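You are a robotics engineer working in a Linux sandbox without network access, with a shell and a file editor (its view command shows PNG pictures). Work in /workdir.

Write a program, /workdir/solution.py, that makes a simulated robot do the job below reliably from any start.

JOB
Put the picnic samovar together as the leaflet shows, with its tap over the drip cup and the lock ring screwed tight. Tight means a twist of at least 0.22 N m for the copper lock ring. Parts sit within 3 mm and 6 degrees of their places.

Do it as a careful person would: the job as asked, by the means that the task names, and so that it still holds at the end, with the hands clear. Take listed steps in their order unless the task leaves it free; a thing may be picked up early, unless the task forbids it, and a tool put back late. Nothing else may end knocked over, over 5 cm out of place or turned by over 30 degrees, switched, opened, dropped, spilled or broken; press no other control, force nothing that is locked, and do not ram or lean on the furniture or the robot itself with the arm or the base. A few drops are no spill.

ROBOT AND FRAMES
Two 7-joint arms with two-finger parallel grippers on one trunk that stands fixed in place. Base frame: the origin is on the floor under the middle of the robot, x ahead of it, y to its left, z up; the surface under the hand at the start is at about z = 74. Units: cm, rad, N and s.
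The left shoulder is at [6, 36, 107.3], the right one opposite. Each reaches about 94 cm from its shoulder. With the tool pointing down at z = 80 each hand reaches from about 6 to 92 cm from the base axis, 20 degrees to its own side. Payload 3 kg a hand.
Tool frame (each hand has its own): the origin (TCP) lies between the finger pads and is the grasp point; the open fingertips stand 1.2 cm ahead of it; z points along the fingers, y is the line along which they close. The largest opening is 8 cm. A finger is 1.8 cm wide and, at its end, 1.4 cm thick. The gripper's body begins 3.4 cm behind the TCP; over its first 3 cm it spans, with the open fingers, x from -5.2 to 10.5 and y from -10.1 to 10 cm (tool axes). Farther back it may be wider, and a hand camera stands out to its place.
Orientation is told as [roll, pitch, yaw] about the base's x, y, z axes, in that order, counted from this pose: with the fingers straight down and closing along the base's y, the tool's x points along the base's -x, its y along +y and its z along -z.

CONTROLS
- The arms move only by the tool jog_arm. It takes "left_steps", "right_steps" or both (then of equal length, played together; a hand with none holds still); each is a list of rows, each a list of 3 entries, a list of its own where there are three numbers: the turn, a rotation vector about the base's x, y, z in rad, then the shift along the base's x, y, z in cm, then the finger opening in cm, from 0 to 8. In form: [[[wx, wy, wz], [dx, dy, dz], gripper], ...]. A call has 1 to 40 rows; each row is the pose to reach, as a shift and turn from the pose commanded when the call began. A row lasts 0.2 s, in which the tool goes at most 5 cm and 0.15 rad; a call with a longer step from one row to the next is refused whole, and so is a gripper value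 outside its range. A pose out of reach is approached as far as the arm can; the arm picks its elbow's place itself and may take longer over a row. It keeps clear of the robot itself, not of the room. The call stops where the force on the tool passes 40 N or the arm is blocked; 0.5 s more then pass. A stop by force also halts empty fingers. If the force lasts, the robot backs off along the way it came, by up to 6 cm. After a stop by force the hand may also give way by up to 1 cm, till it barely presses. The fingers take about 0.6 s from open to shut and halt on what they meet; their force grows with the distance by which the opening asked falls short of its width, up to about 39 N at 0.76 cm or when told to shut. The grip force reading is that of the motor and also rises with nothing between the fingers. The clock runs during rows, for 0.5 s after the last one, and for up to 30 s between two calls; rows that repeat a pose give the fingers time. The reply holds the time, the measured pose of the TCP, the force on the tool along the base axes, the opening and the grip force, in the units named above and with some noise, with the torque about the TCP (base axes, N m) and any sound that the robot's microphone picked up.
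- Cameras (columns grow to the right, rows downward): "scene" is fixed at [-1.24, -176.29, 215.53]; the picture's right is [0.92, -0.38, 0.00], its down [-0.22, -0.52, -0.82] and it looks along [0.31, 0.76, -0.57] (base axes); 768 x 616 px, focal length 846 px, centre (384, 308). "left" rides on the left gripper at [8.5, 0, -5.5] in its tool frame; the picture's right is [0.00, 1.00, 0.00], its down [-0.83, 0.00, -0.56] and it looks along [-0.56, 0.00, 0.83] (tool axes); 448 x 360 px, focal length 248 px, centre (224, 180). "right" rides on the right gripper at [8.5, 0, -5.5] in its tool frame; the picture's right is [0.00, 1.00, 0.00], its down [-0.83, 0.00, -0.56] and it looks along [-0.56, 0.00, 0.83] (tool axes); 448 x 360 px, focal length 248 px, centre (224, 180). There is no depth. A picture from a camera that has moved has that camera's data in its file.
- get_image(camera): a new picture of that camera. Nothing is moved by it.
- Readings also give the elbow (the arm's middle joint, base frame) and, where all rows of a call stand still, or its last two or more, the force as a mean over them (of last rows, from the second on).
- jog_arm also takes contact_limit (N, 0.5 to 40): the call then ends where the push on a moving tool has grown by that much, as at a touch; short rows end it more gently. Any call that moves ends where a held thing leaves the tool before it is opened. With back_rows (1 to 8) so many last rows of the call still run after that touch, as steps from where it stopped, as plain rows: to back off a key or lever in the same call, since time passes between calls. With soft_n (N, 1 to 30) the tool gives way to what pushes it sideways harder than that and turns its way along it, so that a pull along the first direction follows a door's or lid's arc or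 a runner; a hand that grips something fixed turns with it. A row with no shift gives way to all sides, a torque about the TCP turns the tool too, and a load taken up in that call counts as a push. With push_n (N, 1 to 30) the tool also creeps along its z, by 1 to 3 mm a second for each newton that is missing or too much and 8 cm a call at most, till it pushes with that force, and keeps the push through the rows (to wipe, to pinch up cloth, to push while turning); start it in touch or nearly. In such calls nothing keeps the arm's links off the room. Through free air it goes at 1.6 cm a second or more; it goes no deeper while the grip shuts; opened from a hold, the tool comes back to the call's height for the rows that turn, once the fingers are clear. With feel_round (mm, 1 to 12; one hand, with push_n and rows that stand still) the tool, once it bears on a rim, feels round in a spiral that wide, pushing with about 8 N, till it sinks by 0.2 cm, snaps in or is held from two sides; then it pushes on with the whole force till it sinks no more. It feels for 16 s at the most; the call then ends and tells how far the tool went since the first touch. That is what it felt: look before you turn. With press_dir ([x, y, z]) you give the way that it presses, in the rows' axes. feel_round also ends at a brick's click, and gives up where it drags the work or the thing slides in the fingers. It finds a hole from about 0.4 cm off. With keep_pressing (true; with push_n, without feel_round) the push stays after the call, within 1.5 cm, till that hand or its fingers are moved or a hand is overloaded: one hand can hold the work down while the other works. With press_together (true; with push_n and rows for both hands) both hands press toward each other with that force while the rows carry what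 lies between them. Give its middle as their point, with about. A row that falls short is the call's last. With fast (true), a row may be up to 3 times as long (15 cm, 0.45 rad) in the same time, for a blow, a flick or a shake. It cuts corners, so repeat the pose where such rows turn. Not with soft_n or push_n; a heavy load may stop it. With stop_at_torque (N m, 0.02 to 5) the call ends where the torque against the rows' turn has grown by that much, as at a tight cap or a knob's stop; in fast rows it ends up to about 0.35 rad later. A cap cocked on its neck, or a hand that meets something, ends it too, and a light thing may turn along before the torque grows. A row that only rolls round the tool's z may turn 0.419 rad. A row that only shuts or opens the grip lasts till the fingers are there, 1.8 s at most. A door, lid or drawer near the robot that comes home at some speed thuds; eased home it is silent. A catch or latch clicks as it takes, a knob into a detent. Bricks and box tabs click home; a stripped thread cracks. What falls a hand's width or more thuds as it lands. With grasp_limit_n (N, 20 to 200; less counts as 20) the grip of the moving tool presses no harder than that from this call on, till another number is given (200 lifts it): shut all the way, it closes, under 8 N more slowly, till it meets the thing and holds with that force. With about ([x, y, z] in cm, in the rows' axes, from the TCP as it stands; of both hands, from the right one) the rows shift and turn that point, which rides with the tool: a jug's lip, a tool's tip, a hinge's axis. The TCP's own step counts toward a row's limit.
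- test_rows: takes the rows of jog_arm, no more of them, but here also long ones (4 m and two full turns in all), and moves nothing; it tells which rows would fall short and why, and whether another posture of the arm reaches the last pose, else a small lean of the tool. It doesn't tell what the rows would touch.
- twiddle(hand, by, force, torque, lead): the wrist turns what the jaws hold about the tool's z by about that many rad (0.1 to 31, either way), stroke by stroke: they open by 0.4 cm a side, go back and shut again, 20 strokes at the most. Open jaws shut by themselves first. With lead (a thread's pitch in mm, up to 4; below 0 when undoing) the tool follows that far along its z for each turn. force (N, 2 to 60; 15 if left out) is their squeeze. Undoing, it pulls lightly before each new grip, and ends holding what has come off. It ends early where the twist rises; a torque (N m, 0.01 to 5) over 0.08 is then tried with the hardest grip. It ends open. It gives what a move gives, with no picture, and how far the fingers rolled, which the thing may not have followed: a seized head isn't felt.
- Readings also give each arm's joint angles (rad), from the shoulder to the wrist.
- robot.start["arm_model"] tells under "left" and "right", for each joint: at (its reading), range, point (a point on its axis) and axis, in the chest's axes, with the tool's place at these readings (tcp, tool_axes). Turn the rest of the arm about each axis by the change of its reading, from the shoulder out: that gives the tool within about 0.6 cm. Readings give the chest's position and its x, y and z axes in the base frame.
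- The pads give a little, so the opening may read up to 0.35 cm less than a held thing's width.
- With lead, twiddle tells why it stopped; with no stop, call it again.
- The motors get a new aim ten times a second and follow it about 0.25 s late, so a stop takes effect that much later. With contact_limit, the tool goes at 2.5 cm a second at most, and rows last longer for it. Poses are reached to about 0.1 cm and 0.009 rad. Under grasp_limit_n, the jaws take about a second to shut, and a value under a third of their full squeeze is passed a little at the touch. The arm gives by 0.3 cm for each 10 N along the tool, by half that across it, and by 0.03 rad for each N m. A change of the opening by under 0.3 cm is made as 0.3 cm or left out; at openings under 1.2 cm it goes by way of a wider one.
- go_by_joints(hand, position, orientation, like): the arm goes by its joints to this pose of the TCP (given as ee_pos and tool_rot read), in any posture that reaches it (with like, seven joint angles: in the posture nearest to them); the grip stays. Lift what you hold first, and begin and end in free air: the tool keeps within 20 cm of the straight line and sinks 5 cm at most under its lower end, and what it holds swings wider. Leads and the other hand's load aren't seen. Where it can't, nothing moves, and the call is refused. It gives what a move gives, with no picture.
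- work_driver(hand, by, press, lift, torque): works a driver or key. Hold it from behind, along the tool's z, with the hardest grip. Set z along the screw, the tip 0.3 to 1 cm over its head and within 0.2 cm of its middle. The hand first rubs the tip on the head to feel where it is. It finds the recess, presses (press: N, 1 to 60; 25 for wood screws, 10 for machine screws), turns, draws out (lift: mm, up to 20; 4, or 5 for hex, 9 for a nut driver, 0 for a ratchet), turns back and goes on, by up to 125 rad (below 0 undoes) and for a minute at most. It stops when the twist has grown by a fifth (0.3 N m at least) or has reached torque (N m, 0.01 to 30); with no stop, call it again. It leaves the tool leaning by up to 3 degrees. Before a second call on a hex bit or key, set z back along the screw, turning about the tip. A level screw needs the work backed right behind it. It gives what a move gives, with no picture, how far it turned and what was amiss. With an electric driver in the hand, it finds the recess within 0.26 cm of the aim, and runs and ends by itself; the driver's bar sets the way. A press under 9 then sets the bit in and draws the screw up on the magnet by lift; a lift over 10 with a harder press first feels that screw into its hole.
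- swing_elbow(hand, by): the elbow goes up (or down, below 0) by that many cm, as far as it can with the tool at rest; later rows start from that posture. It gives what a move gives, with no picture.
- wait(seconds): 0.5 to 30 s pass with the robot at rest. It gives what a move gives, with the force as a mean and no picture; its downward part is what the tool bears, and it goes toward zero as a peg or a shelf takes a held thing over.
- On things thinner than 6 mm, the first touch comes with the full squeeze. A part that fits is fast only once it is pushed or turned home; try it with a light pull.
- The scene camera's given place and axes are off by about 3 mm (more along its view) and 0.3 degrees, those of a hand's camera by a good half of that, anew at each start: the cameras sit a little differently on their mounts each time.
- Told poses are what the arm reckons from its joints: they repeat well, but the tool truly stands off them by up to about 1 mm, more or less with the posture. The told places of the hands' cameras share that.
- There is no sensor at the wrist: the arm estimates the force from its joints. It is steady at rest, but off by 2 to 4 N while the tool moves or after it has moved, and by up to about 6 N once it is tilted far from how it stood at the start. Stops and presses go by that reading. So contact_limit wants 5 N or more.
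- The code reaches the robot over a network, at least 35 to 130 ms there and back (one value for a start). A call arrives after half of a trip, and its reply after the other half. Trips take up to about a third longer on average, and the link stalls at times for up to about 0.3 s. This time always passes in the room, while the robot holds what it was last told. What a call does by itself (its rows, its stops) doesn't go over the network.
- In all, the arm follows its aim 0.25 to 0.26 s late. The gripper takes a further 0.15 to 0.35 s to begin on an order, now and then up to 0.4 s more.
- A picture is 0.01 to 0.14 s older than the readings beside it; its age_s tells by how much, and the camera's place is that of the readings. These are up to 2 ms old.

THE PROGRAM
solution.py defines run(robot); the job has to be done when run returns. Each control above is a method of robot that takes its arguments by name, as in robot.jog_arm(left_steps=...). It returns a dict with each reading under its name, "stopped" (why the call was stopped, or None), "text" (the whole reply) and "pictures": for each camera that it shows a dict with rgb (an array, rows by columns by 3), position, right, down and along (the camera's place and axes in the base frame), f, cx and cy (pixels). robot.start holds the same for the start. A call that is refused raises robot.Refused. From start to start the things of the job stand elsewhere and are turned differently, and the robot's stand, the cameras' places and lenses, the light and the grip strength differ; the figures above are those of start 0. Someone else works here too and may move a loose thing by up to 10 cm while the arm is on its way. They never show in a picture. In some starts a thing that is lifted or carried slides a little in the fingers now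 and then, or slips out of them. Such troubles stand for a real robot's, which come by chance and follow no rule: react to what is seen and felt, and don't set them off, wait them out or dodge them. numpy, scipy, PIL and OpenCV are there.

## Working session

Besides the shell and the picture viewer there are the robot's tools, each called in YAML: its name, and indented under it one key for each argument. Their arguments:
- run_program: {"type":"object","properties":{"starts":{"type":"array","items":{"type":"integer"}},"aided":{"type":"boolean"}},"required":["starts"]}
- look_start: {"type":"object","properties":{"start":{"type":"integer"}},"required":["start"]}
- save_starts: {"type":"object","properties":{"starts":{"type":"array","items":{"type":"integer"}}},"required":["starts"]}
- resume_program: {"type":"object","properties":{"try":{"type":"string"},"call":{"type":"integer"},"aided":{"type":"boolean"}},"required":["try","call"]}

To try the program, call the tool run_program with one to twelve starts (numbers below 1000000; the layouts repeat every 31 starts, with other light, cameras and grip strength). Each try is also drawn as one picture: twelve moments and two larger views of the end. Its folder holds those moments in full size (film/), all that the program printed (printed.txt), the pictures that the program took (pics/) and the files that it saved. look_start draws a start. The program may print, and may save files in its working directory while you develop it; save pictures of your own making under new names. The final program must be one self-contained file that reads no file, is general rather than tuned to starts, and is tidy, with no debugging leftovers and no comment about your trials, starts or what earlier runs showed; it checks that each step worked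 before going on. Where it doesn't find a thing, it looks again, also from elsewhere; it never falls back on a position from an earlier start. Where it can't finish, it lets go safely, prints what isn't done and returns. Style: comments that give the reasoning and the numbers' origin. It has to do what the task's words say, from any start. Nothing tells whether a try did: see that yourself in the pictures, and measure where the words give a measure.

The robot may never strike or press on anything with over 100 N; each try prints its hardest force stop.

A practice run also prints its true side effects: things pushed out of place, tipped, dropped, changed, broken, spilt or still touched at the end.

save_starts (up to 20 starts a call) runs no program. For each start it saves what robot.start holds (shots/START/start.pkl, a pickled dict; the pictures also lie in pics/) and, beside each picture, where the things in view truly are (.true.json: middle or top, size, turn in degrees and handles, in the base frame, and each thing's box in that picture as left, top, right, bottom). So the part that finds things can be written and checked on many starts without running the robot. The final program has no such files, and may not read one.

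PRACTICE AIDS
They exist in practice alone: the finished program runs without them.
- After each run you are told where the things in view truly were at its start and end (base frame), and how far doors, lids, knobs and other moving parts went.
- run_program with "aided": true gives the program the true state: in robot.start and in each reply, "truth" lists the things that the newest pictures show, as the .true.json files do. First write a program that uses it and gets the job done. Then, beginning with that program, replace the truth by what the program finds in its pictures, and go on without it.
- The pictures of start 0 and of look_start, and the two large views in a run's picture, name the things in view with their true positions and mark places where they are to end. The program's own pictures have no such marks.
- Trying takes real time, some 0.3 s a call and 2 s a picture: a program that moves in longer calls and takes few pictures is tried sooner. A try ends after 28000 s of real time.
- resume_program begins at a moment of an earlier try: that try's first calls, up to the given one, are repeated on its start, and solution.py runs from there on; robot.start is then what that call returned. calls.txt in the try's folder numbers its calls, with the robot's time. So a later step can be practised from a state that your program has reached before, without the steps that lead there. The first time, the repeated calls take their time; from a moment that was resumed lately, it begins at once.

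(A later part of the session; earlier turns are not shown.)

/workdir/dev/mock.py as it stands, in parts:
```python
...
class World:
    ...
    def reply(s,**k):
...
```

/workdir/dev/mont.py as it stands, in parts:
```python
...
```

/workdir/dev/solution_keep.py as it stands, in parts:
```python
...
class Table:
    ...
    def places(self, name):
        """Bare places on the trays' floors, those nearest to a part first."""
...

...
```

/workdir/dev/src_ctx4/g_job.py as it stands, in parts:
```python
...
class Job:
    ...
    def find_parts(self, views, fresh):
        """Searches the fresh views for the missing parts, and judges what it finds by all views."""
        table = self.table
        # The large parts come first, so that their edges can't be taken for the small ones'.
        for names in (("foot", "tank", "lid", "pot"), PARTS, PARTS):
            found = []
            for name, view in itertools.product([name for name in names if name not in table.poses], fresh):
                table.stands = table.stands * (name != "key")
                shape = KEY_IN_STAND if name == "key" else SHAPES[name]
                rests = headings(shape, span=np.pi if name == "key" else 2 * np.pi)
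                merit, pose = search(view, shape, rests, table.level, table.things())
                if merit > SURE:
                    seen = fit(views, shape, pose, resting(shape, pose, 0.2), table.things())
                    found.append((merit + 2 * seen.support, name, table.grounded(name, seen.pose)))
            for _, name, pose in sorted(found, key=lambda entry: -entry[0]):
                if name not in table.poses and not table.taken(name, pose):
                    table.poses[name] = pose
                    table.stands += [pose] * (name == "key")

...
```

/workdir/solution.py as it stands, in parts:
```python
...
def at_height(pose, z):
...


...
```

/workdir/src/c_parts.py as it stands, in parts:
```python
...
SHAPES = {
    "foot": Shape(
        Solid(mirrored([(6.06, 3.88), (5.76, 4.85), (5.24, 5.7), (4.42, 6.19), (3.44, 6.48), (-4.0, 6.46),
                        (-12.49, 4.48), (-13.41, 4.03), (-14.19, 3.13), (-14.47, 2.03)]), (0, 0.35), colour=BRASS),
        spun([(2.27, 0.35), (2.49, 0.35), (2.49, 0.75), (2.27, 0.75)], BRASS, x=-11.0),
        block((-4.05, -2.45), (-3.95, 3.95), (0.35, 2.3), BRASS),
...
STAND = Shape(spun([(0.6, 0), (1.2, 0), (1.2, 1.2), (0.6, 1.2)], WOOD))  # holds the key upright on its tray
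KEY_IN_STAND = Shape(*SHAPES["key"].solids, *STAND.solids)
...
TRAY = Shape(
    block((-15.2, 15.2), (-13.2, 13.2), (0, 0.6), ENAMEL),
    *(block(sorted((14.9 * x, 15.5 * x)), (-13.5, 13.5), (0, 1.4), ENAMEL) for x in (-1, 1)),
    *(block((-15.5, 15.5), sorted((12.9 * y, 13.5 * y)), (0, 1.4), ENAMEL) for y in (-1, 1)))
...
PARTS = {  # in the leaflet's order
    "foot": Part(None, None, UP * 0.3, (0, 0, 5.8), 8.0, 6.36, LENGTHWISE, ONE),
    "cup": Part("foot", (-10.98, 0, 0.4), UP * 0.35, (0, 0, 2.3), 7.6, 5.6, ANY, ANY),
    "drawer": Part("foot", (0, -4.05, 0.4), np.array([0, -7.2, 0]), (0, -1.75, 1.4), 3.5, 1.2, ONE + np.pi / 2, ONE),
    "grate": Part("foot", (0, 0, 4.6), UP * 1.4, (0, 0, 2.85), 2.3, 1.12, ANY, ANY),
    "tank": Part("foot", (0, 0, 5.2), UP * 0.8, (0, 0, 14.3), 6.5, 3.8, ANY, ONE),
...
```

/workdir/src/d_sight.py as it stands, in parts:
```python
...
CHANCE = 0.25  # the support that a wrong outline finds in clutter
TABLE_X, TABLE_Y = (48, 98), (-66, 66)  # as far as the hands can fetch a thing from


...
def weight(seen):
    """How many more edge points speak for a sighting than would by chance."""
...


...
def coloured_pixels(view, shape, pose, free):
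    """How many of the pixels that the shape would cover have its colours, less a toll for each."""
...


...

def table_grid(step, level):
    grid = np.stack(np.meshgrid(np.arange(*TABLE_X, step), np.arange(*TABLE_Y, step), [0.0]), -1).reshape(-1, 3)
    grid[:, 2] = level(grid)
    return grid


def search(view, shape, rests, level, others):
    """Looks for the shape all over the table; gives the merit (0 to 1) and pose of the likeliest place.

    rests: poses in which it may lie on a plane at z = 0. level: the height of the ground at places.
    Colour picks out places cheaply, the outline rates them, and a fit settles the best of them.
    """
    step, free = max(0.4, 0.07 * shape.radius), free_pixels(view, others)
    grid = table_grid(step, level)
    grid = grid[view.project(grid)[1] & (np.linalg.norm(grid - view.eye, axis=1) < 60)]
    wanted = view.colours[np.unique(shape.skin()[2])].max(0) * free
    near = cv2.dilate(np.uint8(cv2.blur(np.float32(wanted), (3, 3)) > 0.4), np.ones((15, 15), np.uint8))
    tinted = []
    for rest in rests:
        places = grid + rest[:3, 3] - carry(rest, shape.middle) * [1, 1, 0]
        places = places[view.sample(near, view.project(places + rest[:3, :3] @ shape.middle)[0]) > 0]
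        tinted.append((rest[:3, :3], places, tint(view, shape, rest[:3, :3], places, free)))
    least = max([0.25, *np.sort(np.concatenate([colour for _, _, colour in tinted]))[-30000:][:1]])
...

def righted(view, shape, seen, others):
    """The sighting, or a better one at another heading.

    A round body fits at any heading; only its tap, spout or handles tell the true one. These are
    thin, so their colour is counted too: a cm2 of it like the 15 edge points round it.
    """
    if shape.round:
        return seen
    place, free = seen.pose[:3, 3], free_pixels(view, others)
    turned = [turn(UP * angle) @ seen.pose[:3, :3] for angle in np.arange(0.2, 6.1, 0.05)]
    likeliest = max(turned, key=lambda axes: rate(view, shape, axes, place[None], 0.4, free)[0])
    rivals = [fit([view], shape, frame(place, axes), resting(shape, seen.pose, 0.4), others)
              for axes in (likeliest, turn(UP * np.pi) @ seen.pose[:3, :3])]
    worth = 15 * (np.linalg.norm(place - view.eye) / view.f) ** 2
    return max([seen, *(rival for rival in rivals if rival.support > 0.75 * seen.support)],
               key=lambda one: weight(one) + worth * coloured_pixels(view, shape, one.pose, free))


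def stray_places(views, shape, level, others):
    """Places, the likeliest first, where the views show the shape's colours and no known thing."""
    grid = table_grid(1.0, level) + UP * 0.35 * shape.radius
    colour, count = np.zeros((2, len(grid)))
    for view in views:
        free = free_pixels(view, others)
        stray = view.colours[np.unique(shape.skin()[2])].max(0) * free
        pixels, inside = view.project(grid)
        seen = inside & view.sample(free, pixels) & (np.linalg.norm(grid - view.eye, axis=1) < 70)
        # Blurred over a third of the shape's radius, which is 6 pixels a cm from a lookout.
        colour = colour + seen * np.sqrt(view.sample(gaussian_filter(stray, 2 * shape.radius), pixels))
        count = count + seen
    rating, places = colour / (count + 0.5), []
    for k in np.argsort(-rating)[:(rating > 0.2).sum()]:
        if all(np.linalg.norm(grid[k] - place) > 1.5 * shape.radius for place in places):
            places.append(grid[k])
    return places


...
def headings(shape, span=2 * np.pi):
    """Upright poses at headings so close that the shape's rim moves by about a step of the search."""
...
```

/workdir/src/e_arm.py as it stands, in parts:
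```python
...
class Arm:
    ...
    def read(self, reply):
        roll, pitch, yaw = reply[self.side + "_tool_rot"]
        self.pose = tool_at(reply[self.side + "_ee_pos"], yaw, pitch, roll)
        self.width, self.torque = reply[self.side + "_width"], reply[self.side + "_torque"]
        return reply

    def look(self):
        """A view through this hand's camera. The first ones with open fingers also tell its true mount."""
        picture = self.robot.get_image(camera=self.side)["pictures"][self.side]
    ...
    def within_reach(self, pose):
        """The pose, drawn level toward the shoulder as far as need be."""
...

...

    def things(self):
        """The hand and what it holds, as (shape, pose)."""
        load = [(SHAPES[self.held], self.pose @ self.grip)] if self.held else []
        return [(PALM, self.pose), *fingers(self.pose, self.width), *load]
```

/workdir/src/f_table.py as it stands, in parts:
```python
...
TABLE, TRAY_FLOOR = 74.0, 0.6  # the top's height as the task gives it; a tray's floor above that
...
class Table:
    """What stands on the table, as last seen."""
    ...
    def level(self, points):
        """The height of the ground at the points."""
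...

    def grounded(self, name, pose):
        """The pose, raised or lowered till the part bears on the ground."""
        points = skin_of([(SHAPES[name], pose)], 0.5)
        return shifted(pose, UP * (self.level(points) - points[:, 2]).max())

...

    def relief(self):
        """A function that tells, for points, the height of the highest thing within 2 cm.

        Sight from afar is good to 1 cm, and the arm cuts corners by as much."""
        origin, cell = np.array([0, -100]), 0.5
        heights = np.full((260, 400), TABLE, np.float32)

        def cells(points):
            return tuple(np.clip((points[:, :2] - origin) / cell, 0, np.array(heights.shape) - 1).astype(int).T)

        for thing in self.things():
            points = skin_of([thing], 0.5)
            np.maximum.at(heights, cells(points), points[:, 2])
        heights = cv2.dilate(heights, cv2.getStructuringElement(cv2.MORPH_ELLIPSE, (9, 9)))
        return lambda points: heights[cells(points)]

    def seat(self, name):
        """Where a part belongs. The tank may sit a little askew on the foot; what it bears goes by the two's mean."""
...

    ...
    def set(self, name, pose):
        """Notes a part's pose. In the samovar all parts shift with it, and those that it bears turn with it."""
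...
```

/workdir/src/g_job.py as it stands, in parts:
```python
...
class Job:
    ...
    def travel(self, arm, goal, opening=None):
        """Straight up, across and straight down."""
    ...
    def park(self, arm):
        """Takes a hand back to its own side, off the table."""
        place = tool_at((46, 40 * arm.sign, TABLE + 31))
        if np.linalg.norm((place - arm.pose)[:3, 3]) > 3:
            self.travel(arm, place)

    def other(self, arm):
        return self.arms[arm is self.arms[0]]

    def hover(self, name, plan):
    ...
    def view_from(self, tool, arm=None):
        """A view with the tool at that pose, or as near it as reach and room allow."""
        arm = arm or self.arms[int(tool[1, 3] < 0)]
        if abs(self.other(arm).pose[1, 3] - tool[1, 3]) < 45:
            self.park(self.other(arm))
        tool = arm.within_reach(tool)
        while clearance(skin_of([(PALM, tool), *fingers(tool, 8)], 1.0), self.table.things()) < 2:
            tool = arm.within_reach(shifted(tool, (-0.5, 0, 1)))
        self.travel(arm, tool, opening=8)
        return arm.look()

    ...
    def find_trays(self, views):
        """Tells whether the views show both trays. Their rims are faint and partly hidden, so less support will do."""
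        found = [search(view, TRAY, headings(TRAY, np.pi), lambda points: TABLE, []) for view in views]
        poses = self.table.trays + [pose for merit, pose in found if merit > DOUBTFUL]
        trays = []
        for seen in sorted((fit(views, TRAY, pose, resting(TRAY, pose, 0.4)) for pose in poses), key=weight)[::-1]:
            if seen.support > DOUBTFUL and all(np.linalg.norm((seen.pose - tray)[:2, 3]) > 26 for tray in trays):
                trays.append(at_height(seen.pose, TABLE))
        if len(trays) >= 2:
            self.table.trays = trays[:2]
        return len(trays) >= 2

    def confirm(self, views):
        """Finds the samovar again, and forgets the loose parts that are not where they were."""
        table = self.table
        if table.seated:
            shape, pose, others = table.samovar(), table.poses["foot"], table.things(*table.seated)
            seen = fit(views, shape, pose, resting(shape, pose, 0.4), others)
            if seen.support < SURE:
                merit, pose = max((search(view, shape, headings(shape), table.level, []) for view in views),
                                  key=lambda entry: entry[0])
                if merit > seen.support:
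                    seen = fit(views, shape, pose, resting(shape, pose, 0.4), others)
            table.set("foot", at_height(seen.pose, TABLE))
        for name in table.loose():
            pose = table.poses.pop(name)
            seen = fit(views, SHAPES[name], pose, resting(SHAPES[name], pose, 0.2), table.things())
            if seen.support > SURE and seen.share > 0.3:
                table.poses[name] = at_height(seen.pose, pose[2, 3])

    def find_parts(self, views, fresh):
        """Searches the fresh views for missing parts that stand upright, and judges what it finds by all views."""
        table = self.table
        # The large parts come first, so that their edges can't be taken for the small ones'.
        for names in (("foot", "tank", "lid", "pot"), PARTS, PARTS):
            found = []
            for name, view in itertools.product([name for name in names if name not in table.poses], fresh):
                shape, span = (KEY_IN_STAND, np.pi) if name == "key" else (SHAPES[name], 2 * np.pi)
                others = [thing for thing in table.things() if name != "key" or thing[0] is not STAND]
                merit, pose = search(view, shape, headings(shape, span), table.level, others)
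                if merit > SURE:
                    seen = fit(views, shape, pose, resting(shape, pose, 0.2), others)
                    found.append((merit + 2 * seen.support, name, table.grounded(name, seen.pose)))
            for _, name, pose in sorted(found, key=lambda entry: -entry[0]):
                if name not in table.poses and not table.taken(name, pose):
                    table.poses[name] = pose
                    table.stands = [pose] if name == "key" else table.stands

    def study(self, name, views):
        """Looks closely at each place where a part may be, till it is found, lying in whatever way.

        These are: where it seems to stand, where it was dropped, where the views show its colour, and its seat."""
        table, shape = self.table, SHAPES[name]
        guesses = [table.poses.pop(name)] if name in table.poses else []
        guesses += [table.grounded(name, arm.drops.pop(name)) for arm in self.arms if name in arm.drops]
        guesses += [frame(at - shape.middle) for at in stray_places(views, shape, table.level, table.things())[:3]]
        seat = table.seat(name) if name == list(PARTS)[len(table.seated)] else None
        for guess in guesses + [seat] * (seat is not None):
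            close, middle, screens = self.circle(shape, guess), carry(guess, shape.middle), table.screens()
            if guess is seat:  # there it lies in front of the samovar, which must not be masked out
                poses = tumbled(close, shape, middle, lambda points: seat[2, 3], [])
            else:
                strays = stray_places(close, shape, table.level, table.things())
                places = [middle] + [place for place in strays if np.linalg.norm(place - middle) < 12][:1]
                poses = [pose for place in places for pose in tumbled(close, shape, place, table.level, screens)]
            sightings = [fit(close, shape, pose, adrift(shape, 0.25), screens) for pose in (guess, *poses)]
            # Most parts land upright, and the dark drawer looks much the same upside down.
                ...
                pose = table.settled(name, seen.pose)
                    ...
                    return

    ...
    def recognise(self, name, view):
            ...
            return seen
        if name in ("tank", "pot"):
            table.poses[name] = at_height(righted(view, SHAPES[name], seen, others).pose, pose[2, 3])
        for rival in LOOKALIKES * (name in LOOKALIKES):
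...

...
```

```bash
cd /workdir; cat dev/tail.py dev/mock.py dev/mkdrop.py dev/drop.py dev/mm.sh dev/sv.py; ls runs | tail -30; ls shots | tr '\n' ' '
```

```text
# ======== development instrumentation (not part of the final program)
import pickle, time, traceback
np.set_printoptions(suppress=True, precision=2, linewidth=220)
_LOG = open("log.txt", "w"); _SHOTS = []; _TRUTH = {}; _T0 = time.time(); _ST = {"t": 0, "n": 0}
_NAMES={'samovar foot':'foot','ash drawer':'drawer','samovar tank':'tank','iron grate':'grate','samovar ring lid':'lid','tap key':'key','brass drip cup':'cup','samovar crown':'crown','blue china cover':'cover','blue china pot':'pot','copper lock ring':'ring'}
_OFF={'foot':(4.18,0),'drawer':(0,-1.87),'tank':(2.87,0),'pot':(0,-0.2)}
def _log(*a): print(f"[{_ST['n']:3d} {_ST['t']:5.0f}]", *a, file=_LOG, flush=True)
def _truth(r):
    for o in r.get("truth") or []:
        if o["name"] in _NAMES:
            n=_NAMES[o["name"]]; _TRUTH[n]=(upright(o['centre'][0],o['centre'][1],o['foot_top_z'][0],np.radians(o['yaw']+90))@frame((*_OFF.get(n,(0,0)),0)),o['tilt'],_ST['n'])
def _p(pose): return f"{pose[:3,3]} h{np.degrees(heading_of(pose)):.1f} t{np.degrees(tilt_of(pose)):.1f}"
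class _Robot:
    def __init__(s, r): s._r = r; s.start = r.start; s.Refused = r.Refused
    def __getattr__(s, k):
        f = getattr(s._r, k)
        def call(**kw):
            r = f(**kw); _ST["n"] += 1; _ST["t"] = r.get("time", _ST["t"]); _truth(r)
            if k == "test_rows": _log("  test", r["text"][:90].replace("\n", " "))
            elif k != "get_image":
                h = kw.get("hand") or ("left" if "left_steps" in kw else "right")
                extra = [l for l in r["text"].split("\n") if l and not l.startswith(("left", "right", "chest", "time", "stopped"))]
                _log(" ", k[:4], h[0], len(kw.get(h + "_steps", [])), {a: b for a, b in kw.items() if "steps" not in a and a != "hand"} or "", r[h + "_ee_pos"], r[h + "_tool_rot"], "F", r[h + "_contact_force"], "w", r[h + "_width"], r[h + "_gripper_force"], (r["stopped"] or "")[:150], str(extra or "")[:400])
            return r
        return call
_look = Arm.look
def _mylook(self):
    got = {}; real = self.robot
    class Tap:
        def get_image(_, **kw): got["r"] = real.get_image(**kw); return got["r"]
    self.robot = Tap(); v = _look(self); self.robot = real
    v.index = len(_SHOTS)
    _SHOTS.append(dict(picture=got["r"]["pictures"][self.side], cam=self.side, tool=self.pose.copy(), width=self.width, mount=np.median(self.mounts or [np.zeros(3)], 0), held=self.held, grip=None if self.grip is None else self.grip.copy(), poses={k: p.copy() for k, p in _JOB[0].table.poses.items()}, trays=list(_JOB[0].table.trays), stands=list(_JOB[0].table.stands), seated=list(_JOB[0].table.seated), truth={n: t for n, t in _TRUTH.items() if t[2] == _ST["n"]}, call=_ST["n"], fits=[]))
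    _log("  look", v.index, self.side); return v
Arm.look = _mylook
_fit = fit; _QUIET = [0]; _WATCH = []
def fit(views, shape, expected, spread, others=(), about=None):
    seen = _fit(views, shape, expected, spread, others, about)
    if _WATCH and seen.share > 0.2: _WATCH.append(f"{next(n for n, s in SHAPES.items() if s is shape)}:{seen.support:.2f}/{seen.share:.1f}")
    if not _QUIET[0]:
        n = next((n for n, s in SHAPES.items() if s is shape), "tray" if shape is TRAY else "key" if shape is KEY_IN_STAND else "stack")
        t = _TRUTH.get(n); e = f"ERR {seen.pose[:3,3]-t[0][:3,3]} h{np.degrees(wrap(heading_of(seen.pose)-heading_of(t[0])))*(not shape.round):.1f} tt{t[1]}" if t and t[2] >= _ST["n"] - 1 else ""
        _log(f"    fit {n}{'*' if about is not None else ''} {[v.index for v in views]} s{spread[0]} sup {seen.support:.2f} sh {seen.share:.2f} n{seen.length} {_p(seen.pose)} d{(seen.pose-expected)[:3,3]}", e)
        _SHOTS[views[-1].index]["fits"].append((n, seen.pose, seen.support))
    return seen
def _quiet(f):
    def g(*a, **k):
        _QUIET[0] += 1
        try: r = f(*a, **k)
        finally: _QUIET[0] -= 1
        if f.__name__ == "search" and r[0] > 0.3: _log("    search", next((n for n, s in SHAPES.items() if s is a[1]), "?"), a[0].index, f"{r[0]:.2f}", _p(r[1]))
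        return r
    return g
search = _quiet(search); righted = _quiet(righted)
def _wrap(cls, name, show=None):
    f = getattr(cls, name)
    def g(self, *a, **k):
        if not show: _log(name.upper(), *[x if isinstance(x, str) else getattr(x, "side", "") for x in a])
        try: r = f(self, *a, **k)
        except Mishap as e: _log("MISHAP in", name, e); raise
        if show: _log(name.upper(), show(a, r))
        return r
    setattr(cls, name, g)
for _n in "survey grasp put let_go put_back hold_tank free_tank tighten shift inspect stand_up review free_hands".split(): _wrap(Job, _n)
_wrap(Job, "check_seat", lambda a, r: f"{a[0]} off {_JOB[0].table.off_seat(a[0])[:3,3]} askew {np.degrees(r):.1f}")
_study = Job.study
def _mystudy(self, name, views):
    _log("STUDY", name); t0 = time.time(); _study(self, name, views); p = self.table.poses.get(name); t = _TRUTH.get(name)
    _log("STUDIED", name, "NOT FOUND" if p is None else _p(p), f"{time.time()-t0:.0f}s", "TRUE", t and (t[0][:3,3], t[1], t[2]))
Job.study = _mystudy
_watch = Job.watch
def _mywatch(self, view, *a):
    _QUIET[0] += 1; _WATCH[:] = [1]
    try: _watch(self, view, *a)
    finally: _QUIET[0] -= 1; _log("    watch", *_WATCH[1:]); _WATCH[:] = []
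Job.watch = _mywatch
_plan = Table.plan
def _myplan(self, name, seat, arms, **k):
    r = _plan(self, name, seat, arms, **k)
    if self is _JOB[0].table: _log(f"PLAN {name} cost {r[0]:.1f} {r[1].side} grasp {r[1].angles(self.poses[name]@r[2])} w{r.width} put {r[1].angles(r.goal@r[2])} goal {_p(r.goal)}" if r[1] else f"PLAN {name} none")
    return r
Table.plan = _myplan
_wrap(Table, "aside", lambda a, r: r[0] + _p(r[1]))
_wrap(Table, "site", lambda a, r: _p(r))
_JOB = [None]; _init = Job.__init__
def _myinit(self, robot): _JOB[0] = self; _init(self, robot)
Job.__init__ = _myinit
_run = run
def run(robot):
    _truth(robot.start)
    try: _run(_Robot(robot))
    except Exception: traceback.print_exc(file=_LOG); print(traceback.format_exc()[-600:])
    _log("END", round(time.time() - _T0), "s real"); pickle.dump(_SHOTS, open("shots.pkl", "wb")); print("calls", _ST["n"], "time", _ST["t"], "pictures", len(_SHOTS))
"""Kinematic stand-in with true-pose vision: finds coding errors and planning dead ends."""
from data import *
import core, traceback
NAME={id(s):n for n,s in SHAPES.items()}
class World:
    class Refused(Exception): pass
    def __init__(s,k,drops,seed=0):
        st,tr=load(k); s2,tr2=load(k+31); tr={**tr2,**tr}; s.start=st; s.true=tr; s.rng=np.random.default_rng(seed)
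        s.tool={h:tool_of(st,h) for h in('left','right')}; s.w={h:8.0 for h in s.tool}; s.hold={}; s.drops=dict(drops); s.n=0; s.went=0; s.wound=False; s.rolled=0; s.pic=st['pictures']['left']
    def reply(s,**k):
        r=dict(stopped=None,text='',**k) if 'text' not in k and 'stopped' not in k else {**dict(stopped=None,text=''),**k}
        for h,T in s.tool.items():
            r[h+'_ee_pos']=T[:3,3]; r[h+'_tool_rot']=Rotation.from_matrix(T[:3,:3]@TOOL_DOWN).as_euler('xyz'); r[h+'_width']=s.w[h]; r[h+'_torque']=[0,0,0.1+0.5*(s.wound and h in s.hold)]
        return r
    def test_rows(s,**k): return dict(text='every row is in reach')
    def get_image(s,camera): return dict(pictures={camera:s.pic})
    def twiddle(s,hand,**k):
        s.true['ring']=at_height(s.true['ring'],s.true['tank'][2,3]+13.3); s.tool[hand]=at_height(s.tool[hand],s.true['ring'][2,3]+1.35); return s.reply(text='rose to the torque')
    def jog_arm(s,**k):
        s.n+=1; h='left' if 'left_steps' in k else 'right'; T0=s.tool[h]; prev=np.zeros(6)
        for w,d,g in k[h+'_steps']:
            if np.linalg.norm(np.subtract(d,prev[3:]))>5 or np.linalg.norm(turn_vector(turn(w)@turn(prev[:3]).T))>0.15: raise s.Refused('long step')
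            step=np.linalg.norm(np.subtract(d,prev[3:])); dr=np.linalg.norm(turn_vector(turn(w)@turn(prev[:3]).T)); prev=np.r_[w,d]
            s.tool[h]=frame(T0[:3,3]+d,turn(w)@T0[:3,:3])
            if 'grasp_limit_n' in k and g==0: s.hold[h]=None; s.w[h]=5.5
            elif h in s.hold and s.hold[h] is None:
                s.rolled+=dr; s.true['ring']=at_height(s.true['ring'],s.true['tank'][2,3]+13.9-0.6*min(s.rolled/18.85,1)); s.wound=s.rolled>18.85
                if g>6: del s.hold[h]; s.w[h]=g
                if s.wound and 'stop_at_torque' in k: return s.reply(stopped='torque')
            elif h in s.hold:
                n,G=s.hold[h]; new=s.tool[h]@G
                if n=='foot':
                    for o in s.job.table.seated:
                        if o!='foot': s.true[o]=new@inverse(s.true['foot'])@s.true[o]
                s.true[n]=new; s.went+=step
                if g>s.w[h]+0.2:
                    del s.hold[h]; s.w[h]=g; s.settle(n)
                elif n in s.drops and s.went>10:
                    tilt=s.drops.pop(n); del s.hold[h]; s.w[h]=0; s.fall(n,tilt); return s.reply(stopped='the held thing left the tool')
            elif g<s.w[h]-1e-6 and (g==0 or abs(g-5.3)<1e-6):
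                if g==0:
                    n,p=s.lastplan; s.hold[h]=(n,inverse(s.tool[h])@s.true[n]); s.w[h]=p.width; s.went=0
                else: s.w[h]=5.6
            elif not (abs(g-5.3)<1e-6): s.w[h]=g
        return s.reply()
    def settle(s,n):
        T=s.job.table; p=s.true[n]
        if n!='foot' and PARTS[n].on in T.seated and np.linalg.norm(T.seat(n)[:3,3]-p[:3,3])<1: s.true[n]=upright(*T.seat(n)[:3,3],heading_of(p)); return
        if tilt_of(p)<0.6: s.true[n]=T.grounded(n,upright(*p[:3,3],heading_of(p)))
        else: s.true[n]=rest(T,n,p)
        print('   set down',n,'tilt',round(tilt_of(p),2),'->',round(tilt_of(s.true[n]),2))
    def fall(s,n,tilt):
        T=s.job.table
        for _ in range(500):
            p=shifted(frame(s.true[n][:3,3],turn(UP*s.rng.uniform(0,7))@turn([tilt,0,0])@turn(UP*s.rng.uniform(0,7))),np.r_[s.rng.normal(size=2)*6,0])
            p=rest(T,n,p); pts=skin_of([(SHAPES[n],p)],0.5)
            if clearance(pts,[t for t in T.things(n) if t[0] is not TRAY])>0.3 and len(set(T.on_tray(pts,-0.2))|set(T.on_tray(pts,0.8)))==1 and 58<pts[:,0].min() and pts[:,0].max()<90: break
        s.true[n]=p; print('   DROP',n,p[:3,3],'tilt',round(tilt_of(p),2))
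def rest(T,n,p):
    "rolls downhill to a stable pose on a plane"
    pts=SHAPES[n].skin(0.4)[0]; c=pts.mean(0); R=p[:3,:3]; rng=np.random.default_rng(1)
    def h(R): return -((pts-c)@R[2]).min()
    for st in np.repeat([0.3 if n=='key' else 0.05,0.05,0.02,0.005],300):
        Q=turn(np.r_[rng.normal(size=2)*st,0])@R
        if h(Q)<h(R): R=Q
    q=frame(carry(p,c)-R@c,R)
    if tilt_of(q)<0.05: q=upright(*q[:3,3],heading_of(q))
    return T.grounded(n,q)
def play(k,drops={},seed=0,verbose=True):
    W=World(k,drops,seed)
    class V:
        def __init__(s,*a): pass
    core.View=V; core.mount_error=lambda v:np.zeros(3)
    def name_of(shape): return 'key' if shape is KEY_IN_STAND else NAME.get(id(shape),'foot')
    def fit(views,shape,expected,spread,others=(),about=None):
        if shape is TRAY: return Sighting(expected,0.6,1,500)
        t=W.true[name_of(shape)]
        return Sighting(t,0.7,1,200) if apart(shape,t,expected)<1.5 else Sighting(expected,0.2,1,200)
    cnt=[0]
    def search(view,shape,rests,level,others):
        if shape is TRAY: cnt[0]+=1; return 0.6,W.true['trayL' if cnt[0]%2 else 'trayR']
        t=W.true[name_of(shape)]; return (0.7,t) if tilt_of(t)<0.1 else (0.1,t)
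    core.fit=fit; core.search=search; core.righted=lambda view,shape,seen,others:seen
    core.stray_places=lambda views,shape,level,others:[carry(W.true[name_of(shape)],shape.middle)]*bool(views)
    core.tumbled=lambda views,shape,place,level,others:[W.true[name_of(shape)]]
    g=core.Job.__dict__.get('_grasp',core.Job.grasp); core.Job._grasp=g
    def grasp(self,name,plan,*a):
        W.lastplan=(name,plan)
        if self.table.toppled(name): print('   grasp toppled',name,plan.arm.side,f'cost {plan.cost:.0f} w {plan.width}',plan.arm.angles(self.table.poses[name]@plan.grasp),'->',plan.arm.angles(plan.goal@plan.grasp),f'end tilt {tilt_of(plan.goal):.2f}')
        return g(self,name,plan,*a)
    core.Job.grasp=grasp
    W.job=core.Job(W); t0=time.time()
    try: W.job.run(); res='done'
    except Mishap as e: res=f'NOT DONE {e}'
    except Exception: res=traceback.format_exc()
    print(k,drops,res,W.n,'calls',round(time.time()-t0),'s',flush=True)
if __name__=='__main__':
    for k in eval(sys.argv[1]): play(k,eval(sys.argv[2]) if len(sys.argv)>2 else {},k)
"mkdrop.py '{start: [parts]}' seed : appends the drop harness to solution.py"
import sys,pickle,numpy as np
cfg=eval(sys.argv[1]); rng=np.random.default_rng(int(sys.argv[2])); out={}
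for k,parts in cfg.items():
    s=pickle.load(open(f'shots/{k}/start.pkl','rb')); key=tuple(list(s['left_ee_pos'])+list(s['right_ee_pos']))
    assert key not in out
    out[tuple(float(x) for x in key)]={p:round(float(rng.uniform(4,22)),1) for p in parts.split()} if isinstance(parts,str) else parts
open('solution.py','a').write(open('dev/drop.py').read().replace('@CONFIG@',repr(out)))


# ======== forced drops (development only): the fingers open part way through a carry
_CONFIG = @CONFIG@
_DROP = {}
_get = _Robot.__getattr__
def _dropping(s, k):
    f = _get(s, k)
    if k != "jog_arm": return f
    def call(**kw):
        h = "left" if "left_steps" in kw else "right"; arm = _JOB[0].arms[h == "right"]; rows = kw[h + "_steps"]
        if arm.held not in _DROP or len(kw) > 1 or arm.opening > 0: return f(**kw)
        if _ST.get("src") is not arm.source: _ST["src"], _ST["went"] = arm.source, 0
        prev = np.zeros(3)
        for i, row in enumerate(rows):
            _ST["went"] += np.linalg.norm(row[1] - prev); prev = np.array(row[1])
            if _ST["went"] > _DROP[arm.held] and i < len(rows) - 1:
                rows = rows[:i + 2] + [rows[i + 1]] * 2; w = min(arm.width + 1.5, 8)
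                r = f(**{h + "_steps": [[a, b, w if j >= i else c] for j, (a, b, c) in enumerate(rows)][:40]})
                _log("FORCED DROP", arm.held, round(_ST["went"]), "z", round((arm.pose @ arm.grip)[2, 3] + rows[-1][1][2], 1)); print("forced drop", arm.held)
                del _DROP[arm.held]; arm.opening = w
                return {**r, "stopped": "the held thing left the tool"}
        return f(**kw)
    return call
_Robot.__getattr__ = _dropping
_run2 = run
def run(robot):
    key = min(_CONFIG, key=lambda k: np.linalg.norm(np.subtract(k, robot.start["left_ee_pos"] + robot.start["right_ee_pos"])))
    _DROP.update(_CONFIG[key]); _log("DROPS", _DROP); _run2(robot)
#!/bin/bash
# mm.sh "drops" : mock on 12 layouts
cd /workdir
timeout 570 python dev/mock.py "${2:-[0,2,3,4,5,6]}" "$1" > dev/m1.txt 2>&1 &
timeout 570 python dev/mock.py "${3:-[7,8,9,10,11,12]}" "$1" > dev/m2.txt 2>&1; wait
cat dev/m1.txt dev/m2.txt | grep -v "set down foot\|trying again" | cut -c1-160
from data import *
import glob
def shots(run):
    return pickle.load(open(glob.glob(f'runs/{run:03d}_*/shots.pkl')[0],'rb'))
def vw(s):
    v=View(s['picture'],s['tool'],s['width'],s['mount']); v.raw=s['picture']['rgb']; return v
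def show(run,idx,out='dev/a.png',size=(620,480),names=None,truth=False,crop=False):
    S=shots(run); ims=[]
    for i in idx:
        s=S[i]; v=vw(s); P=dict(s['poses'])
        if s['held']: P[s['held']]=s['tool']@s['grip']
        for n,p,_ in s['fits']:
            if n in SHAPES: P[n]=p
        if truth: P.update({n:t[0] for n,t in s['truth'].items()})
        th=[(SHAPES[n],p) for n,p in P.items() if names is None or n in names]
        im=overlay(v,th,size=size,crop=crop,others=[(SHAPES[n],p) for n,p in P.items() if names is not None and n not in names]) if th else cv2.resize(v.raw,None,fx=size[0]/448,fy=size[0]/448)[::-1,::-1].copy()
        cv2.putText(im,f'{i} c{s["call"]}',(4,16),0,0.5,(255,255,0),1); ims.append(im)
    return ims

def shots(run,start=None):
    return pickle.load(open(glob.glob(f'runs/{run:03d}_start{"*" if start is None else start}/shots.pkl')[0],'rb'))
016_start8
016_start9
017_start0
018_start1
018_start12
018_start5
018_start8
019_start1
019_start12
019_start5
019_start8
020_start12
021_start12
022_start12
023_start12
024_start0
024_start10
024_start11
024_start13
024_start14
024_start15
024_start2
024_start3
024_start4
024_start6
024_start7
024_start9
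025_start2
026_start2
027_start6
0 1 10 11 12 13 14 15 16 17 18 19 2 3 31 32 33 34 35 36 37 38 39 4 40 41 42 43 44 45 46 47 48 49 5 50 6 7 8 9 
```

```bash
cd /workdir; grep -n "def route" -A 32 src/f_table.py; cat dev/data.py; cat dev/tplan.py | head -40; ls runs/024_start10 runs/024_start13 runs/024_start14 runs/024_start15 runs/024_start2 runs/024_start6; nproc; free -g | head -2
```

```text
154:    def route(self, arm, goal, opening):
155-        """A way for the hand over all things. A load is kept low, and goes round other parts where that is lower."""
156-        line, relief = arm.line(arm.pose, goal), self.relief()
157-        shares, slope = np.linspace(0, 1, len(line)), 1.5 if arm.held else 0.3
158-        across = unit(np.cross(UP, (goal - arm.pose)[:3, 3]))
159-        # Heights are known to 0.3 cm; the palm's and the forearm's own sizes less well.
160-        tips = carry(inverse(arm.pose), skin_of(arm.things()[1:] + fingers(arm.pose, opening), 1.0))
161-        palm, margin = PALM.skin(1.0)[0], 1.2 if arm.held else 2.5
162-
163-        def need(pose):
164-            groups = (carry(pose, tips), margin), (np.r_[carry(pose, palm), arm.forearm(pose)], 2.5)
165-            return pose[2, 3] + max((relief(points) - points[:, 2]).max() + gap for points, gap in groups)
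166-
167-        ways = []
168-        for bow in (0, 4, -4, 8, -8, 12, -12)[:7 if arm.held and len(line) > 12 else 1]:
169-            way = [shifted(pose, across * bow * np.sin(np.pi * share)) for pose, share in zip(line, shares)]
170-            for _ in range(2):  # drawing a pose within reach may bring it over other things
171-                needs = np.array([need(pose) for pose in way])
172-                needs[[0, -1]] = np.maximum(needs[[0, -1]], [arm.pose[2, 3], goal[2, 3]])
173-                heights = (needs - slope * len(way) * np.abs(shares[:, None] - shares)).max(1)
174-                way = [arm.within_reach(at_height(pose, z)) for pose, z in zip(way, heights)]
175-            ahead = np.array([pose[0, 3] for pose in way])
176-            # Near the top's edge a part that slips would end on the floor.
177-            risk = np.maximum(self.span()[0] + 8 - ahead, ahead + 10 - self.span()[1]).clip(0).mean() if arm.held else 0
178-            ways.append((heights.mean() + 0.06 * abs(bow) + risk, way))
179-        return min(ways, key=lambda entry: entry[0])[1]
180-
181-    def awkwardness(self, arm, tool, opening, things, rise):
182-        """How ill the pose suits the arm, which has to rise that far from it; infinite where it can't be taken."""
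183-        twist = arm.sign * (arm.angles(tool)[0] - arm.bearing(tool))
184-        spare = min(arm.spare(tool), arm.spare(shifted(tool, UP * rise)))
185-        if not arm.TWIST[0] < twist < arm.TWIST[1] or spare < 0.4:
186-            return np.inf
import sys; sys.path.append('dev')
import pickle,numpy as np,cv2,json,glob,time
from core import *
from mont import mont
np.set_printoptions(suppress=True,precision=2,linewidth=200)
STARTS=list(range(20))+list(range(31,51))
NAMES={'samovar foot':'foot','ash drawer':'drawer','samovar tank':'tank','iron grate':'grate','samovar ring lid':'lid','tap key':'key','brass drip cup':'cup','samovar crown':'crown','blue china cover':'cover','blue china pot':'pot','copper lock ring':'ring','samovar tank tray':'trayL','china teapot tray':'trayR'}
OFF={'foot':(4.18,0),'drawer':(0,-1.87),'tank':(2.87,0),'pot':(0,-0.2)}
def true_pose(o):
    n=NAMES[o['name']]; T=upright(o['centre'][0],o['centre'][1],o['foot_top_z'][0],np.radians(o['yaw']+90)); return T@frame((*OFF.get(n,(0,0)),0))
def load(k):
    s=pickle.load(open(f'shots/{k}/start.pkl','rb')); tr={}
    for f in glob.glob(f'shots/{k}/pics/*.true.json'):
        d=json.load(open(f))
        for o in (d if isinstance(d,list) else d.get('things',d.get('truth',[]))):
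            if o['name'] in NAMES: tr[NAMES[o['name']]]=true_pose(o)
    return s,tr
def tool_of(s,h): return frame(s[h+'_ee_pos'],Rotation.from_euler('xyz',s[h+'_tool_rot']).as_matrix()@TOOL_DOWN)
def view(s,h,mount=np.zeros(3)):
    v=View(s['pictures'][h],tool_of(s,h),s[h+'_width'],mount); v.raw=s['pictures'][h]['rgb']; return v
def overlay(v,things,k=3,pad=12,size=None,crop=True,others=()):
    uv=[];fl=[]
    for sh,pose in things:
        p,w,pr=sh.edges(carry(inverse(pose),v.eye)); X=carry(pose,p); ok=v.unhidden(X,[t for t in [*things,*others] if t[1] is not pose]); uv.append(v.project(X)[0][ok]); fl.append(pr[ok])
    uv=np.concatenate(uv); fl=np.concatenate(fl)
    lo,hi=np.array([0,0]),v.size
    if crop and len(uv): lo=np.maximum(uv.min(0)-pad,0).astype(int); hi=np.minimum(uv.max(0)+pad,v.size).astype(int)
    if size: k=min(size[0]/(hi-lo)[0],size[1]/(hi-lo)[1])
    im=cv2.resize(v.raw[lo[1]:hi[1],lo[0]:hi[0]],None,fx=k,fy=k,interpolation=cv2.INTER_CUBIC); im=(255*(im/255.)**0.75).astype(np.uint8)
    for q,f in zip((uv-lo+0.5)*k-0.5,fl): cv2.circle(im,(int(round(q[0])),int(round(q[1]))),1 if k>2.5 else 0,(255,0,0) if f else (0,255,0),-1)
    return im[::-1,::-1].copy()
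from data import *
class R:
    def __init__(s,st): s.start=st
for k in eval(sys.argv[1]):
    s,tr=load(k); s2,tr2=load(k+31); tr={**tr2,**tr}
    if len(tr)<13: print(k,'incomplete',len(tr)); continue
    t0=time.time(); job=Job(R(s)); T=job.table; T.trays=[tr['trayL'],tr['trayR']]; T.stands=[tr['key']]; T.poses={n:tr[n] for n in PARTS}
    site=T.site(job.arms); out=[f"foot {tr['foot'][:2,3]} {np.degrees(heading_of(tr['foot'])):.0f} -> {site[:2,3]} {np.degrees(heading_of(site)):.0f} |"]
    for n in PARTS:
        seat=site if n=='foot' else T.seat(n)
        try:
            c,arm,g,spin=T.plan(n,seat,job.arms); assert arm; a=arm.angles(T.poses[n]@g); b=arm.angles(seat@spin@g)
            out.append(f"{n[:3]} {arm.side[0]} {c:.0f} {a[1]:.2f}".replace('-0.00','0').replace('0.00','0'))
        except AssertionError as e: out.append(f"{n} FAIL")
        T.poses[n]=seat; T.seated.append(n)
        if n=='ring': c,a,b,g=T.plan_twist(job.arms); out.append(f'TW {a.side[0]} {c:.0f}')
    print(k,round(time.time()-t0),' '.join(out),flush=True)
runs/024_start10:
calls.txt
film.png
log.txt
printed.txt
shots.pkl
solution.py

runs/024_start13:
calls.txt
film.png
log.txt
printed.txt
solution.py

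runs/024_start14:
calls.txt
film.png
log.txt
printed.txt
solution.py

runs/024_start15:
calls.txt
film.png
log.txt
printed.txt
solution.py

runs/024_start2:
calls.txt
film.png
log.txt
printed.txt
solution.py

runs/024_start6:
calls.txt
film.png
log.txt
printed.txt
solution.py
2
               total        used        free      shared  buff/cache   available
Mem:               3           0           3           0           0           3
```

```bash
cd /workdir; for s in 2 10 13 14 15; do echo "== $s"; cat runs/024_start$s/printed.txt | cut -c1-150 | head -30; done
```

```text
== 2
the tank slipped out of the fingers; trying again
the right arm was held up: out of reach; trying again
the right arm was held up: out of reach; trying again
the right arm was held up: out of reach; trying again
the right arm was held up: out of reach; trying again
the right arm was held up: out of reach; trying again
the right arm was held up: out of reach; giving up
Not done: the right arm was held up: out of reach
calls 513 time 887.3 pictures 108
== 10
forced drop drawer
the drawer slipped out of the fingers; trying again
neither hand can take the drawer where it lies; trying again
neither hand can take the drawer where it lies; trying again
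neither hand can take the drawer where it lies; trying again
neither hand can take the drawer where it lies; trying again
neither hand can take the drawer where it lies; giving up
Not done: neither hand can take the drawer where it lies
calls 230 time 453.7 pictures 53
== 13
the foot slipped out of the fingers; trying again
forced drop drawer
the drawer slipped out of the fingers; trying again
forced drop tank
the tank slipped out of the fingers; trying again
forced drop lid
the lid slipped out of the fingers; trying again
neither hand can take the lid where it lies; trying again
neither hand can take the lid where it lies; trying again
neither hand can take the lid where it lies; trying again
neither hand can take the lid where it lies; trying again
neither hand can take the lid where it lies; giving up
Not done: neither hand can take the lid where it lies
calls 466 time 923.2 pictures 101
== 14
forced drop cup
the cup slipped out of the fingers; trying again
the grate is not where it was; trying again
neither hand can take the grate where it lies; trying again
forced drop grate
the grate slipped out of the fingers; trying again
the left arm was held up: out of reach; trying again
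the left arm was held up: out of reach; trying again
forced drop key
the key slipped out of the fingers; trying again
neither hand can take the key where it lies; trying again
neither hand can take the key where it lies; trying again
neither hand can take the key where it lies; trying again
neither hand can take the key where it lies; trying again
neither hand can take the key where it lies; giving up
Not done: neither hand can take the key where it lies
calls 844 time 1076.3 pictures 138
== 15
forced drop drawer
the drawer slipped out of the fingers; trying again
the tank can't be got at; trying again
the tank can't be got at; trying again
the tank can't be got at; trying again
the tank can't be got at; trying again
the tank can't be got at; trying again
the tank can't be got at; giving up
Not done: the tank can't be got at
calls 343 time 665.2 pictures 94
```

```bash
cd /workdir; cp -r src dev/src_ctx7; python - <<'EOF'
import re
def sub(path, old, new, count=1):
    s=open(path).read(); assert s.count(old)>=1, (path, old); 
    if count==1: assert s.count(old)==1, (path, old, s.count(old))
    open(path,'w').write(s.replace(old,new))
D,E,F,G,C='src/d_sight.py','src/e_arm.py','src/f_table.py','src/g_job.py','src/c_parts.py'
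# 1 righted
sub(D,'''def righted(view, shape, seen, others):
    """The sighting, or a better one at another heading.
''','''def righted(view, shape, seen, others, margin=0):
    """The sighting, or one at another heading that is better by a margin of edge points.
''')
sub(D,'''               key=lambda one: weight(one) + worth * coloured_pixels(view, shape, one.pose, free))''',
'''               key=lambda one: (weight(one) + worth * coloured_pixels(view, shape, one.pose, free)
                                + margin * (one is seen)))''')
sub(G,'''        if name in ("tank", "pot"):
            table.poses[name] = at_height(righted(view, SHAPES[name], seen, others).pose, pose[2, 3])''',
'''        if name in ("tank", "pot"):  # a tap in view is worth over 100 points; without it the headings tie
            table.poses[name] = at_height(righted(view, SHAPES[name], seen, others, 50).pose, pose[2, 3])''')
# 6 grid
sub(D,'''TABLE_X, TABLE_Y = (48, 98), (-66, 66)  # as far as the hands can fetch a thing from
''','')
sub(D,'''def table_grid(step, level):
    grid = np.stack(np.meshgrid(np.arange(*TABLE_X, step), np.arange(*TABLE_Y, step), [0.0]), -1).reshape(-1, 3)
    grid[:, 2] = level(grid)
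    return grid


def search(view, shape, rests, level, others):''','''def search(view, shape, rests, ground, others):''')
sub(D,"level: the height of the ground at places.","ground: gives a grid of places on the ground.")
sub(D,"    grid = table_grid(step, level)\n","    grid = ground(step)\n")
sub(D,"def stray_places(views, shape, level, others):","def stray_places(views, shape, ground, others):")
sub(D,"table_grid(1.0, level)","ground(1.0)")
sub(F,'''    def grounded(self, name, pose):''','''    def ground(self, step):
        """A grid of places on the ground, as far as the hands can fetch a thing from."""
        front = self.span()[0] - 3 if self.trays else 48
        grid = np.stack(np.meshgrid(np.arange(front, 98, step), np.arange(-66, 66, step), [0.0]), -1).reshape(-1, 3)
        grid[:, 2] = self.level(grid)
        return grid

    def grounded(self, name, pose):''')
sub(G,"headings(TRAY, np.pi), lambda points: TABLE, [])","headings(TRAY, np.pi), Table().ground, [])")
sub(G,"headings(shape), table.level, [])","headings(shape), table.ground, [])")
sub(G,"headings(shape, span), table.level, others)","headings(shape, span), table.ground, others)")
sub(G,"stray_places(views, shape, table.level,","stray_places(views, shape, table.ground,")
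sub(G,"stray_places(close, shape, table.level,","stray_places(close, shape, table.ground,")
sub(G,'''        # The large parts come first, so that their edges can't be taken for the small ones'.
        for names in (("foot", "tank", "lid", "pot"), PARTS, PARTS):
            found = []
            for name, view in itertools.product([name for name in names if name not in table.poses], fresh):
                shape, span = (KEY_IN_STAND, np.pi) if name == "key" else (SHAPES[name], 2 * np.pi)
                others = [thing for thing in table.things() if name != "key" or thing[0] is not STAND]
''','''        # The large parts come first, so that their edges can't be taken for the small ones'.
        for names in (("foot", "tank", "lid", "pot"), PARTS, PARTS):
            found, others = [], table.things()
            known = {*table.poses, *["key"] * len(table.stands)}  # the key can stand nowhere but in its stand
            for name, view in itertools.product([name for name in names if name not in known], fresh):
                shape, span = (KEY_IN_STAND, np.pi) if name == "key" else (SHAPES[name], 2 * np.pi)
''')
sub(G,'''                    table.stands = [pose] if name == "key" else table.stands''','''                    table.stands += [pose] * (name == "key")''')
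sub(G,'''        These are: where it seems to stand, where it was dropped, where the views show its colour, and its seat."""
        table, shape = self.table, SHAPES[name]
        guesses = [table.poses.pop(name)] if name in table.poses else []
        guesses += [table.grounded(name, arm.drops.pop(name)) for arm in self.arms if name in arm.drops]
''','''        These are: where it was dropped, where it seems to stand, where the views show its colour, and its seat."""
        table, shape = self.table, SHAPES[name]
        guesses = [table.grounded(name, arm.drops.pop(name)) for arm in self.arms if name in arm.drops]
        guesses += [table.poses.pop(name)] if name in table.poses else table.stands * (name == "key")
''')
# 7 unknown parts
sub(F,'''    def relief(self):
        """A function that tells, for points, the height of the highest thing within 2 cm.

        Sight from afar is good to 1 cm, and the arm cuts corners by as much."""
        origin, cell = np.array([0, -100]), 0.5
        heights = np.full((260, 400), TABLE, np.float32)
''','''    def relief(self, held):
        """A function that tells, for points, the height of the highest thing within 2 cm.

        Sight from afar is good to 1 cm, and the arm cuts corners by as much. A part that is missing
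        may be anywhere, and all but the tank are under 7 cm high."""
        origin, cell = np.array([0, -100]), 0.5
        heights = np.full((260, 400), TABLE + 7 * bool(set(PARTS) - {*self.poses, held}), np.float32)
''')
sub(F,"self.relief()","self.relief(arm.held)")
# 2 elbow
sub(E,'''        self.width, self.torque = reply[self.side + "_width"], reply[self.side + "_torque"]
        return reply
''','''        self.width, self.torque = reply[self.side + "_width"], reply[self.side + "_torque"]
        # Steep leans swing the elbow sideways, and it stays there; the first joint then soon meets its stop.
        self.swivelled = abs(reply[self.side + "_joint angles"][2]) > 0.7
        return reply
''')
sub(E,'''    def things(self):
        """The hand and''','''    def unswivel(self):
        """Brings the elbow back over the line from the shoulder to the hand, which points down in free air."""
        with contextlib.suppress(self.robot.Refused):
            self.read(self.robot.go_by_joints(hand=self.side, position=self.pose[:3, 3].tolist(),
                                              orientation=[0, 0, 0], like=[0, -0.4, 0, 2.55, 0, 1.0, 0]))

    def things(self):
        """The hand and''')
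sub(G,'''            self.travel(arm, place)

''','''            self.travel(arm, place)
        if arm.swivelled:
            arm.unswivel()

''')
sub(G,'''            self.park(self.other(arm))
        tool = arm.within_reach(tool)
''','''            self.park(self.other(arm))
        if arm.swivelled:
            self.park(arm)
        tool = arm.within_reach(tool)
''')
EOF
grep -n "go_by" runs/026_start2/log.txt runs/025_start2/log.txt runs/02[56]_start2/printed.txt | head; cat runs/026_start2/printed.txt | head -30; tail -30 runs/026_start2/solution.py
```

```text
[[-2.86234, 2.86234], [-1.72788, 1.72788], [-2.86234, 2.86234], [0.10472, 3.03687], [-2.86234, 2.86234], [-0.57596, 3.12414], [-3.64774, 2.07694]] [[0.0, 0.0, 1.0], [-0.19, 0.98, 0.0], [-0.23, -0.04, 0.97]]
park 490.2 [1.41, -1.422, -1.107, 2.45, -1.112, 1.744, 0.794] [8.4, -67.51, 115.6] [45.9, -39.92, 104.96] None
joints 493.4 [-0.093, -0.422, -0.005, 2.566, -0.003, 0.995, -0.099] [0.59, -35.5, 139.5] [46.0, -39.99, 104.97] None
time: 493.4
left_ee_pos: [46.05, 40.0, 105.06]
left_tool_rot: [0.009, 0.003, 0.001]
left_contact_force: [0.7, 0.0, 0.3]
left_torque: [-0.04, 0.2, -0.13]
left_width: 8.0
left_gripper_force: 0.0
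left_joint angles: [-0.234, -0.422, 0.131, 2.557, 0.054, 1.005, -0.141]
left_elbow: [0.9, 33.69, 139.48]
ri
((60, -32, 104), 0, 0) 496.3 [-0.021, 0.014, 0.096, 2.135, -0.003, 0.995, 0.077] [14.7, -35.39, 138.82] [59.97, -31.97, 103.99] None
((60, 1, 112), 0, 0) 500.0 [0.323, 0.321, 0.328, 1.531, -0.105, 1.307, 0.665] [21.7, -27.99, 134.8] [60.04, 0.93, 112.06] None
((64, -52, 104), 0, 0) 504.7 [-0.209, 0.187, -0.065, 1.911, 0.016, 1.045, -0.278] [19.5, -39.39, 136.78] [63.95, -51.96, 104.0] None
((84, -39, 88), 0, -0.1) 508.1 [-0.037, 0.913, -0.002, 1.189, 0.003, 0.944, -0.037] [35.99, -37.09, 120.1] [84.03, -38.96, 87.97] None
((74, -1, 106), 0.3, -0.1) 512.2 [0.398, 0.682, 0.124, 1.129, -0.098, 1.23, 0.216] [29.79, -24.9, 126.7] [73.99, -1.1, 106.01] None
((60, -30, 100), 1.4, 0) 516.1 [-0.042, 0.07, 0.155, 2.178, -0.017, 0.894, -1.279] [16.4, -35.19, 138.29] [60.03, -29.95, 99.96] None
((60, -30, 100), 0, -1.0) 523.6 [1.791, 0.787, -1.548, 2.431, 2.464, 0.386, -1.716] [9.1, -12.2, 129.51] [59.99, -30.02, 99.95] None
((60, -30, 100), 0, 0.8) 528.6 [0.775, 0.862, -1.023, 1.37, 0.513, 2.072, -0.297] [30.1, -22.3, 124.6] [59.98, -30.0, 100.09] None
((60, -30, 100), 1.4, 0.6) 533.7 [1.328, 0.454, -1.148, 2.016, -0.169, 1.154, -1.14] [17.38, -21.39, 134.2] [60.03, -29.95, 100.07] None
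((60, -30, 100), 1.4, -0.8) 538.7 [0.836, 0.168, -0.963, 2.217, 1.096, 1.129, -2.176] [17.7, -33.2, 137.7] [60.01, -30.02, 99.95] None
((50, -12, 104), 0, 0) 543.5 [0.663, -0.106, -0.159, 2.278, -0.026, 0.965, 0.52] [10.51, -34.1, 139.6] [49.95, -11.97, 103.98] None
((46, -40, 105), 0, 0) 547.0 [0.4, -0.471, -0.476, 2.555, -0.246, 1.028, 0.098] [0.31, -42.49, 138.78] [46.02, -40.03, 104.99] None
                self.persist(name, self.tighten)
                # The key sits loosely in the tap, and may have been shaken round.
                self.persist("key", functools.partial(self.inspect, "key", None))
        self.review()


def run(robot):
    job = Job(robot)
    try:
        job.run()
    except (Mishap, robot.Refused) as trouble:
        print("Not done:", trouble)
        with contextlib.suppress(Mishap, robot.Refused):
            job.free_hands()
            for arm in job.arms:
                job.park(arm)
def run(robot):
    np.set_printoptions(suppress=True,precision=2,linewidth=200)
    s=robot.start; m=s['arm_model']['right']
    print(np.array(m['range']).tolist(), np.round(m['axis'][:3],2).tolist())
    a=Arm(robot,'right'); a.opening=0
    def show(t,r=None):
        r=r or robot.wait(seconds=0.5); a.read(r); print(t,r['time'],r['right_joint angles'],r['right_elbow'],r['right_ee_pos'],r['stopped'])
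    a.move(tool_at((60,-30,105)),tool_at((46,-40,105))); show('park')
    home=[0.194, 0.03, 0.082, 2.142, -0.009, 0.967, 0.279]
    r=robot.go_by_joints(hand='right',position=[46,-40,105],orientation=[0,0,0],like=home); show('joints',r); print(r['text'][:300])
    for p in [((60,-32,104),0,0),((60,1,112),0,0),((64,-52,104),0,0),((84,-39,88),0,-0.1),((74,-1,106),0.3,-0.1),((60,-30,100),1.4,0),((60,-30,100),0,-1.0),((60,-30,100),0,0.8),((60,-30,100),1.4,0.6),((60,-30,100),1.4,-0.8),((50,-12,104),0,0),((46,-40,105),0,0)]:
        try: a.move(*a.line(a.pose,tool_at(*p),4)[1:])
        except Mishap as e: print(e)
        show(p)grep: runs/026_start2/log.txt: No such file or directory
grep: runs/025_start2/log.txt: No such file or directory
```

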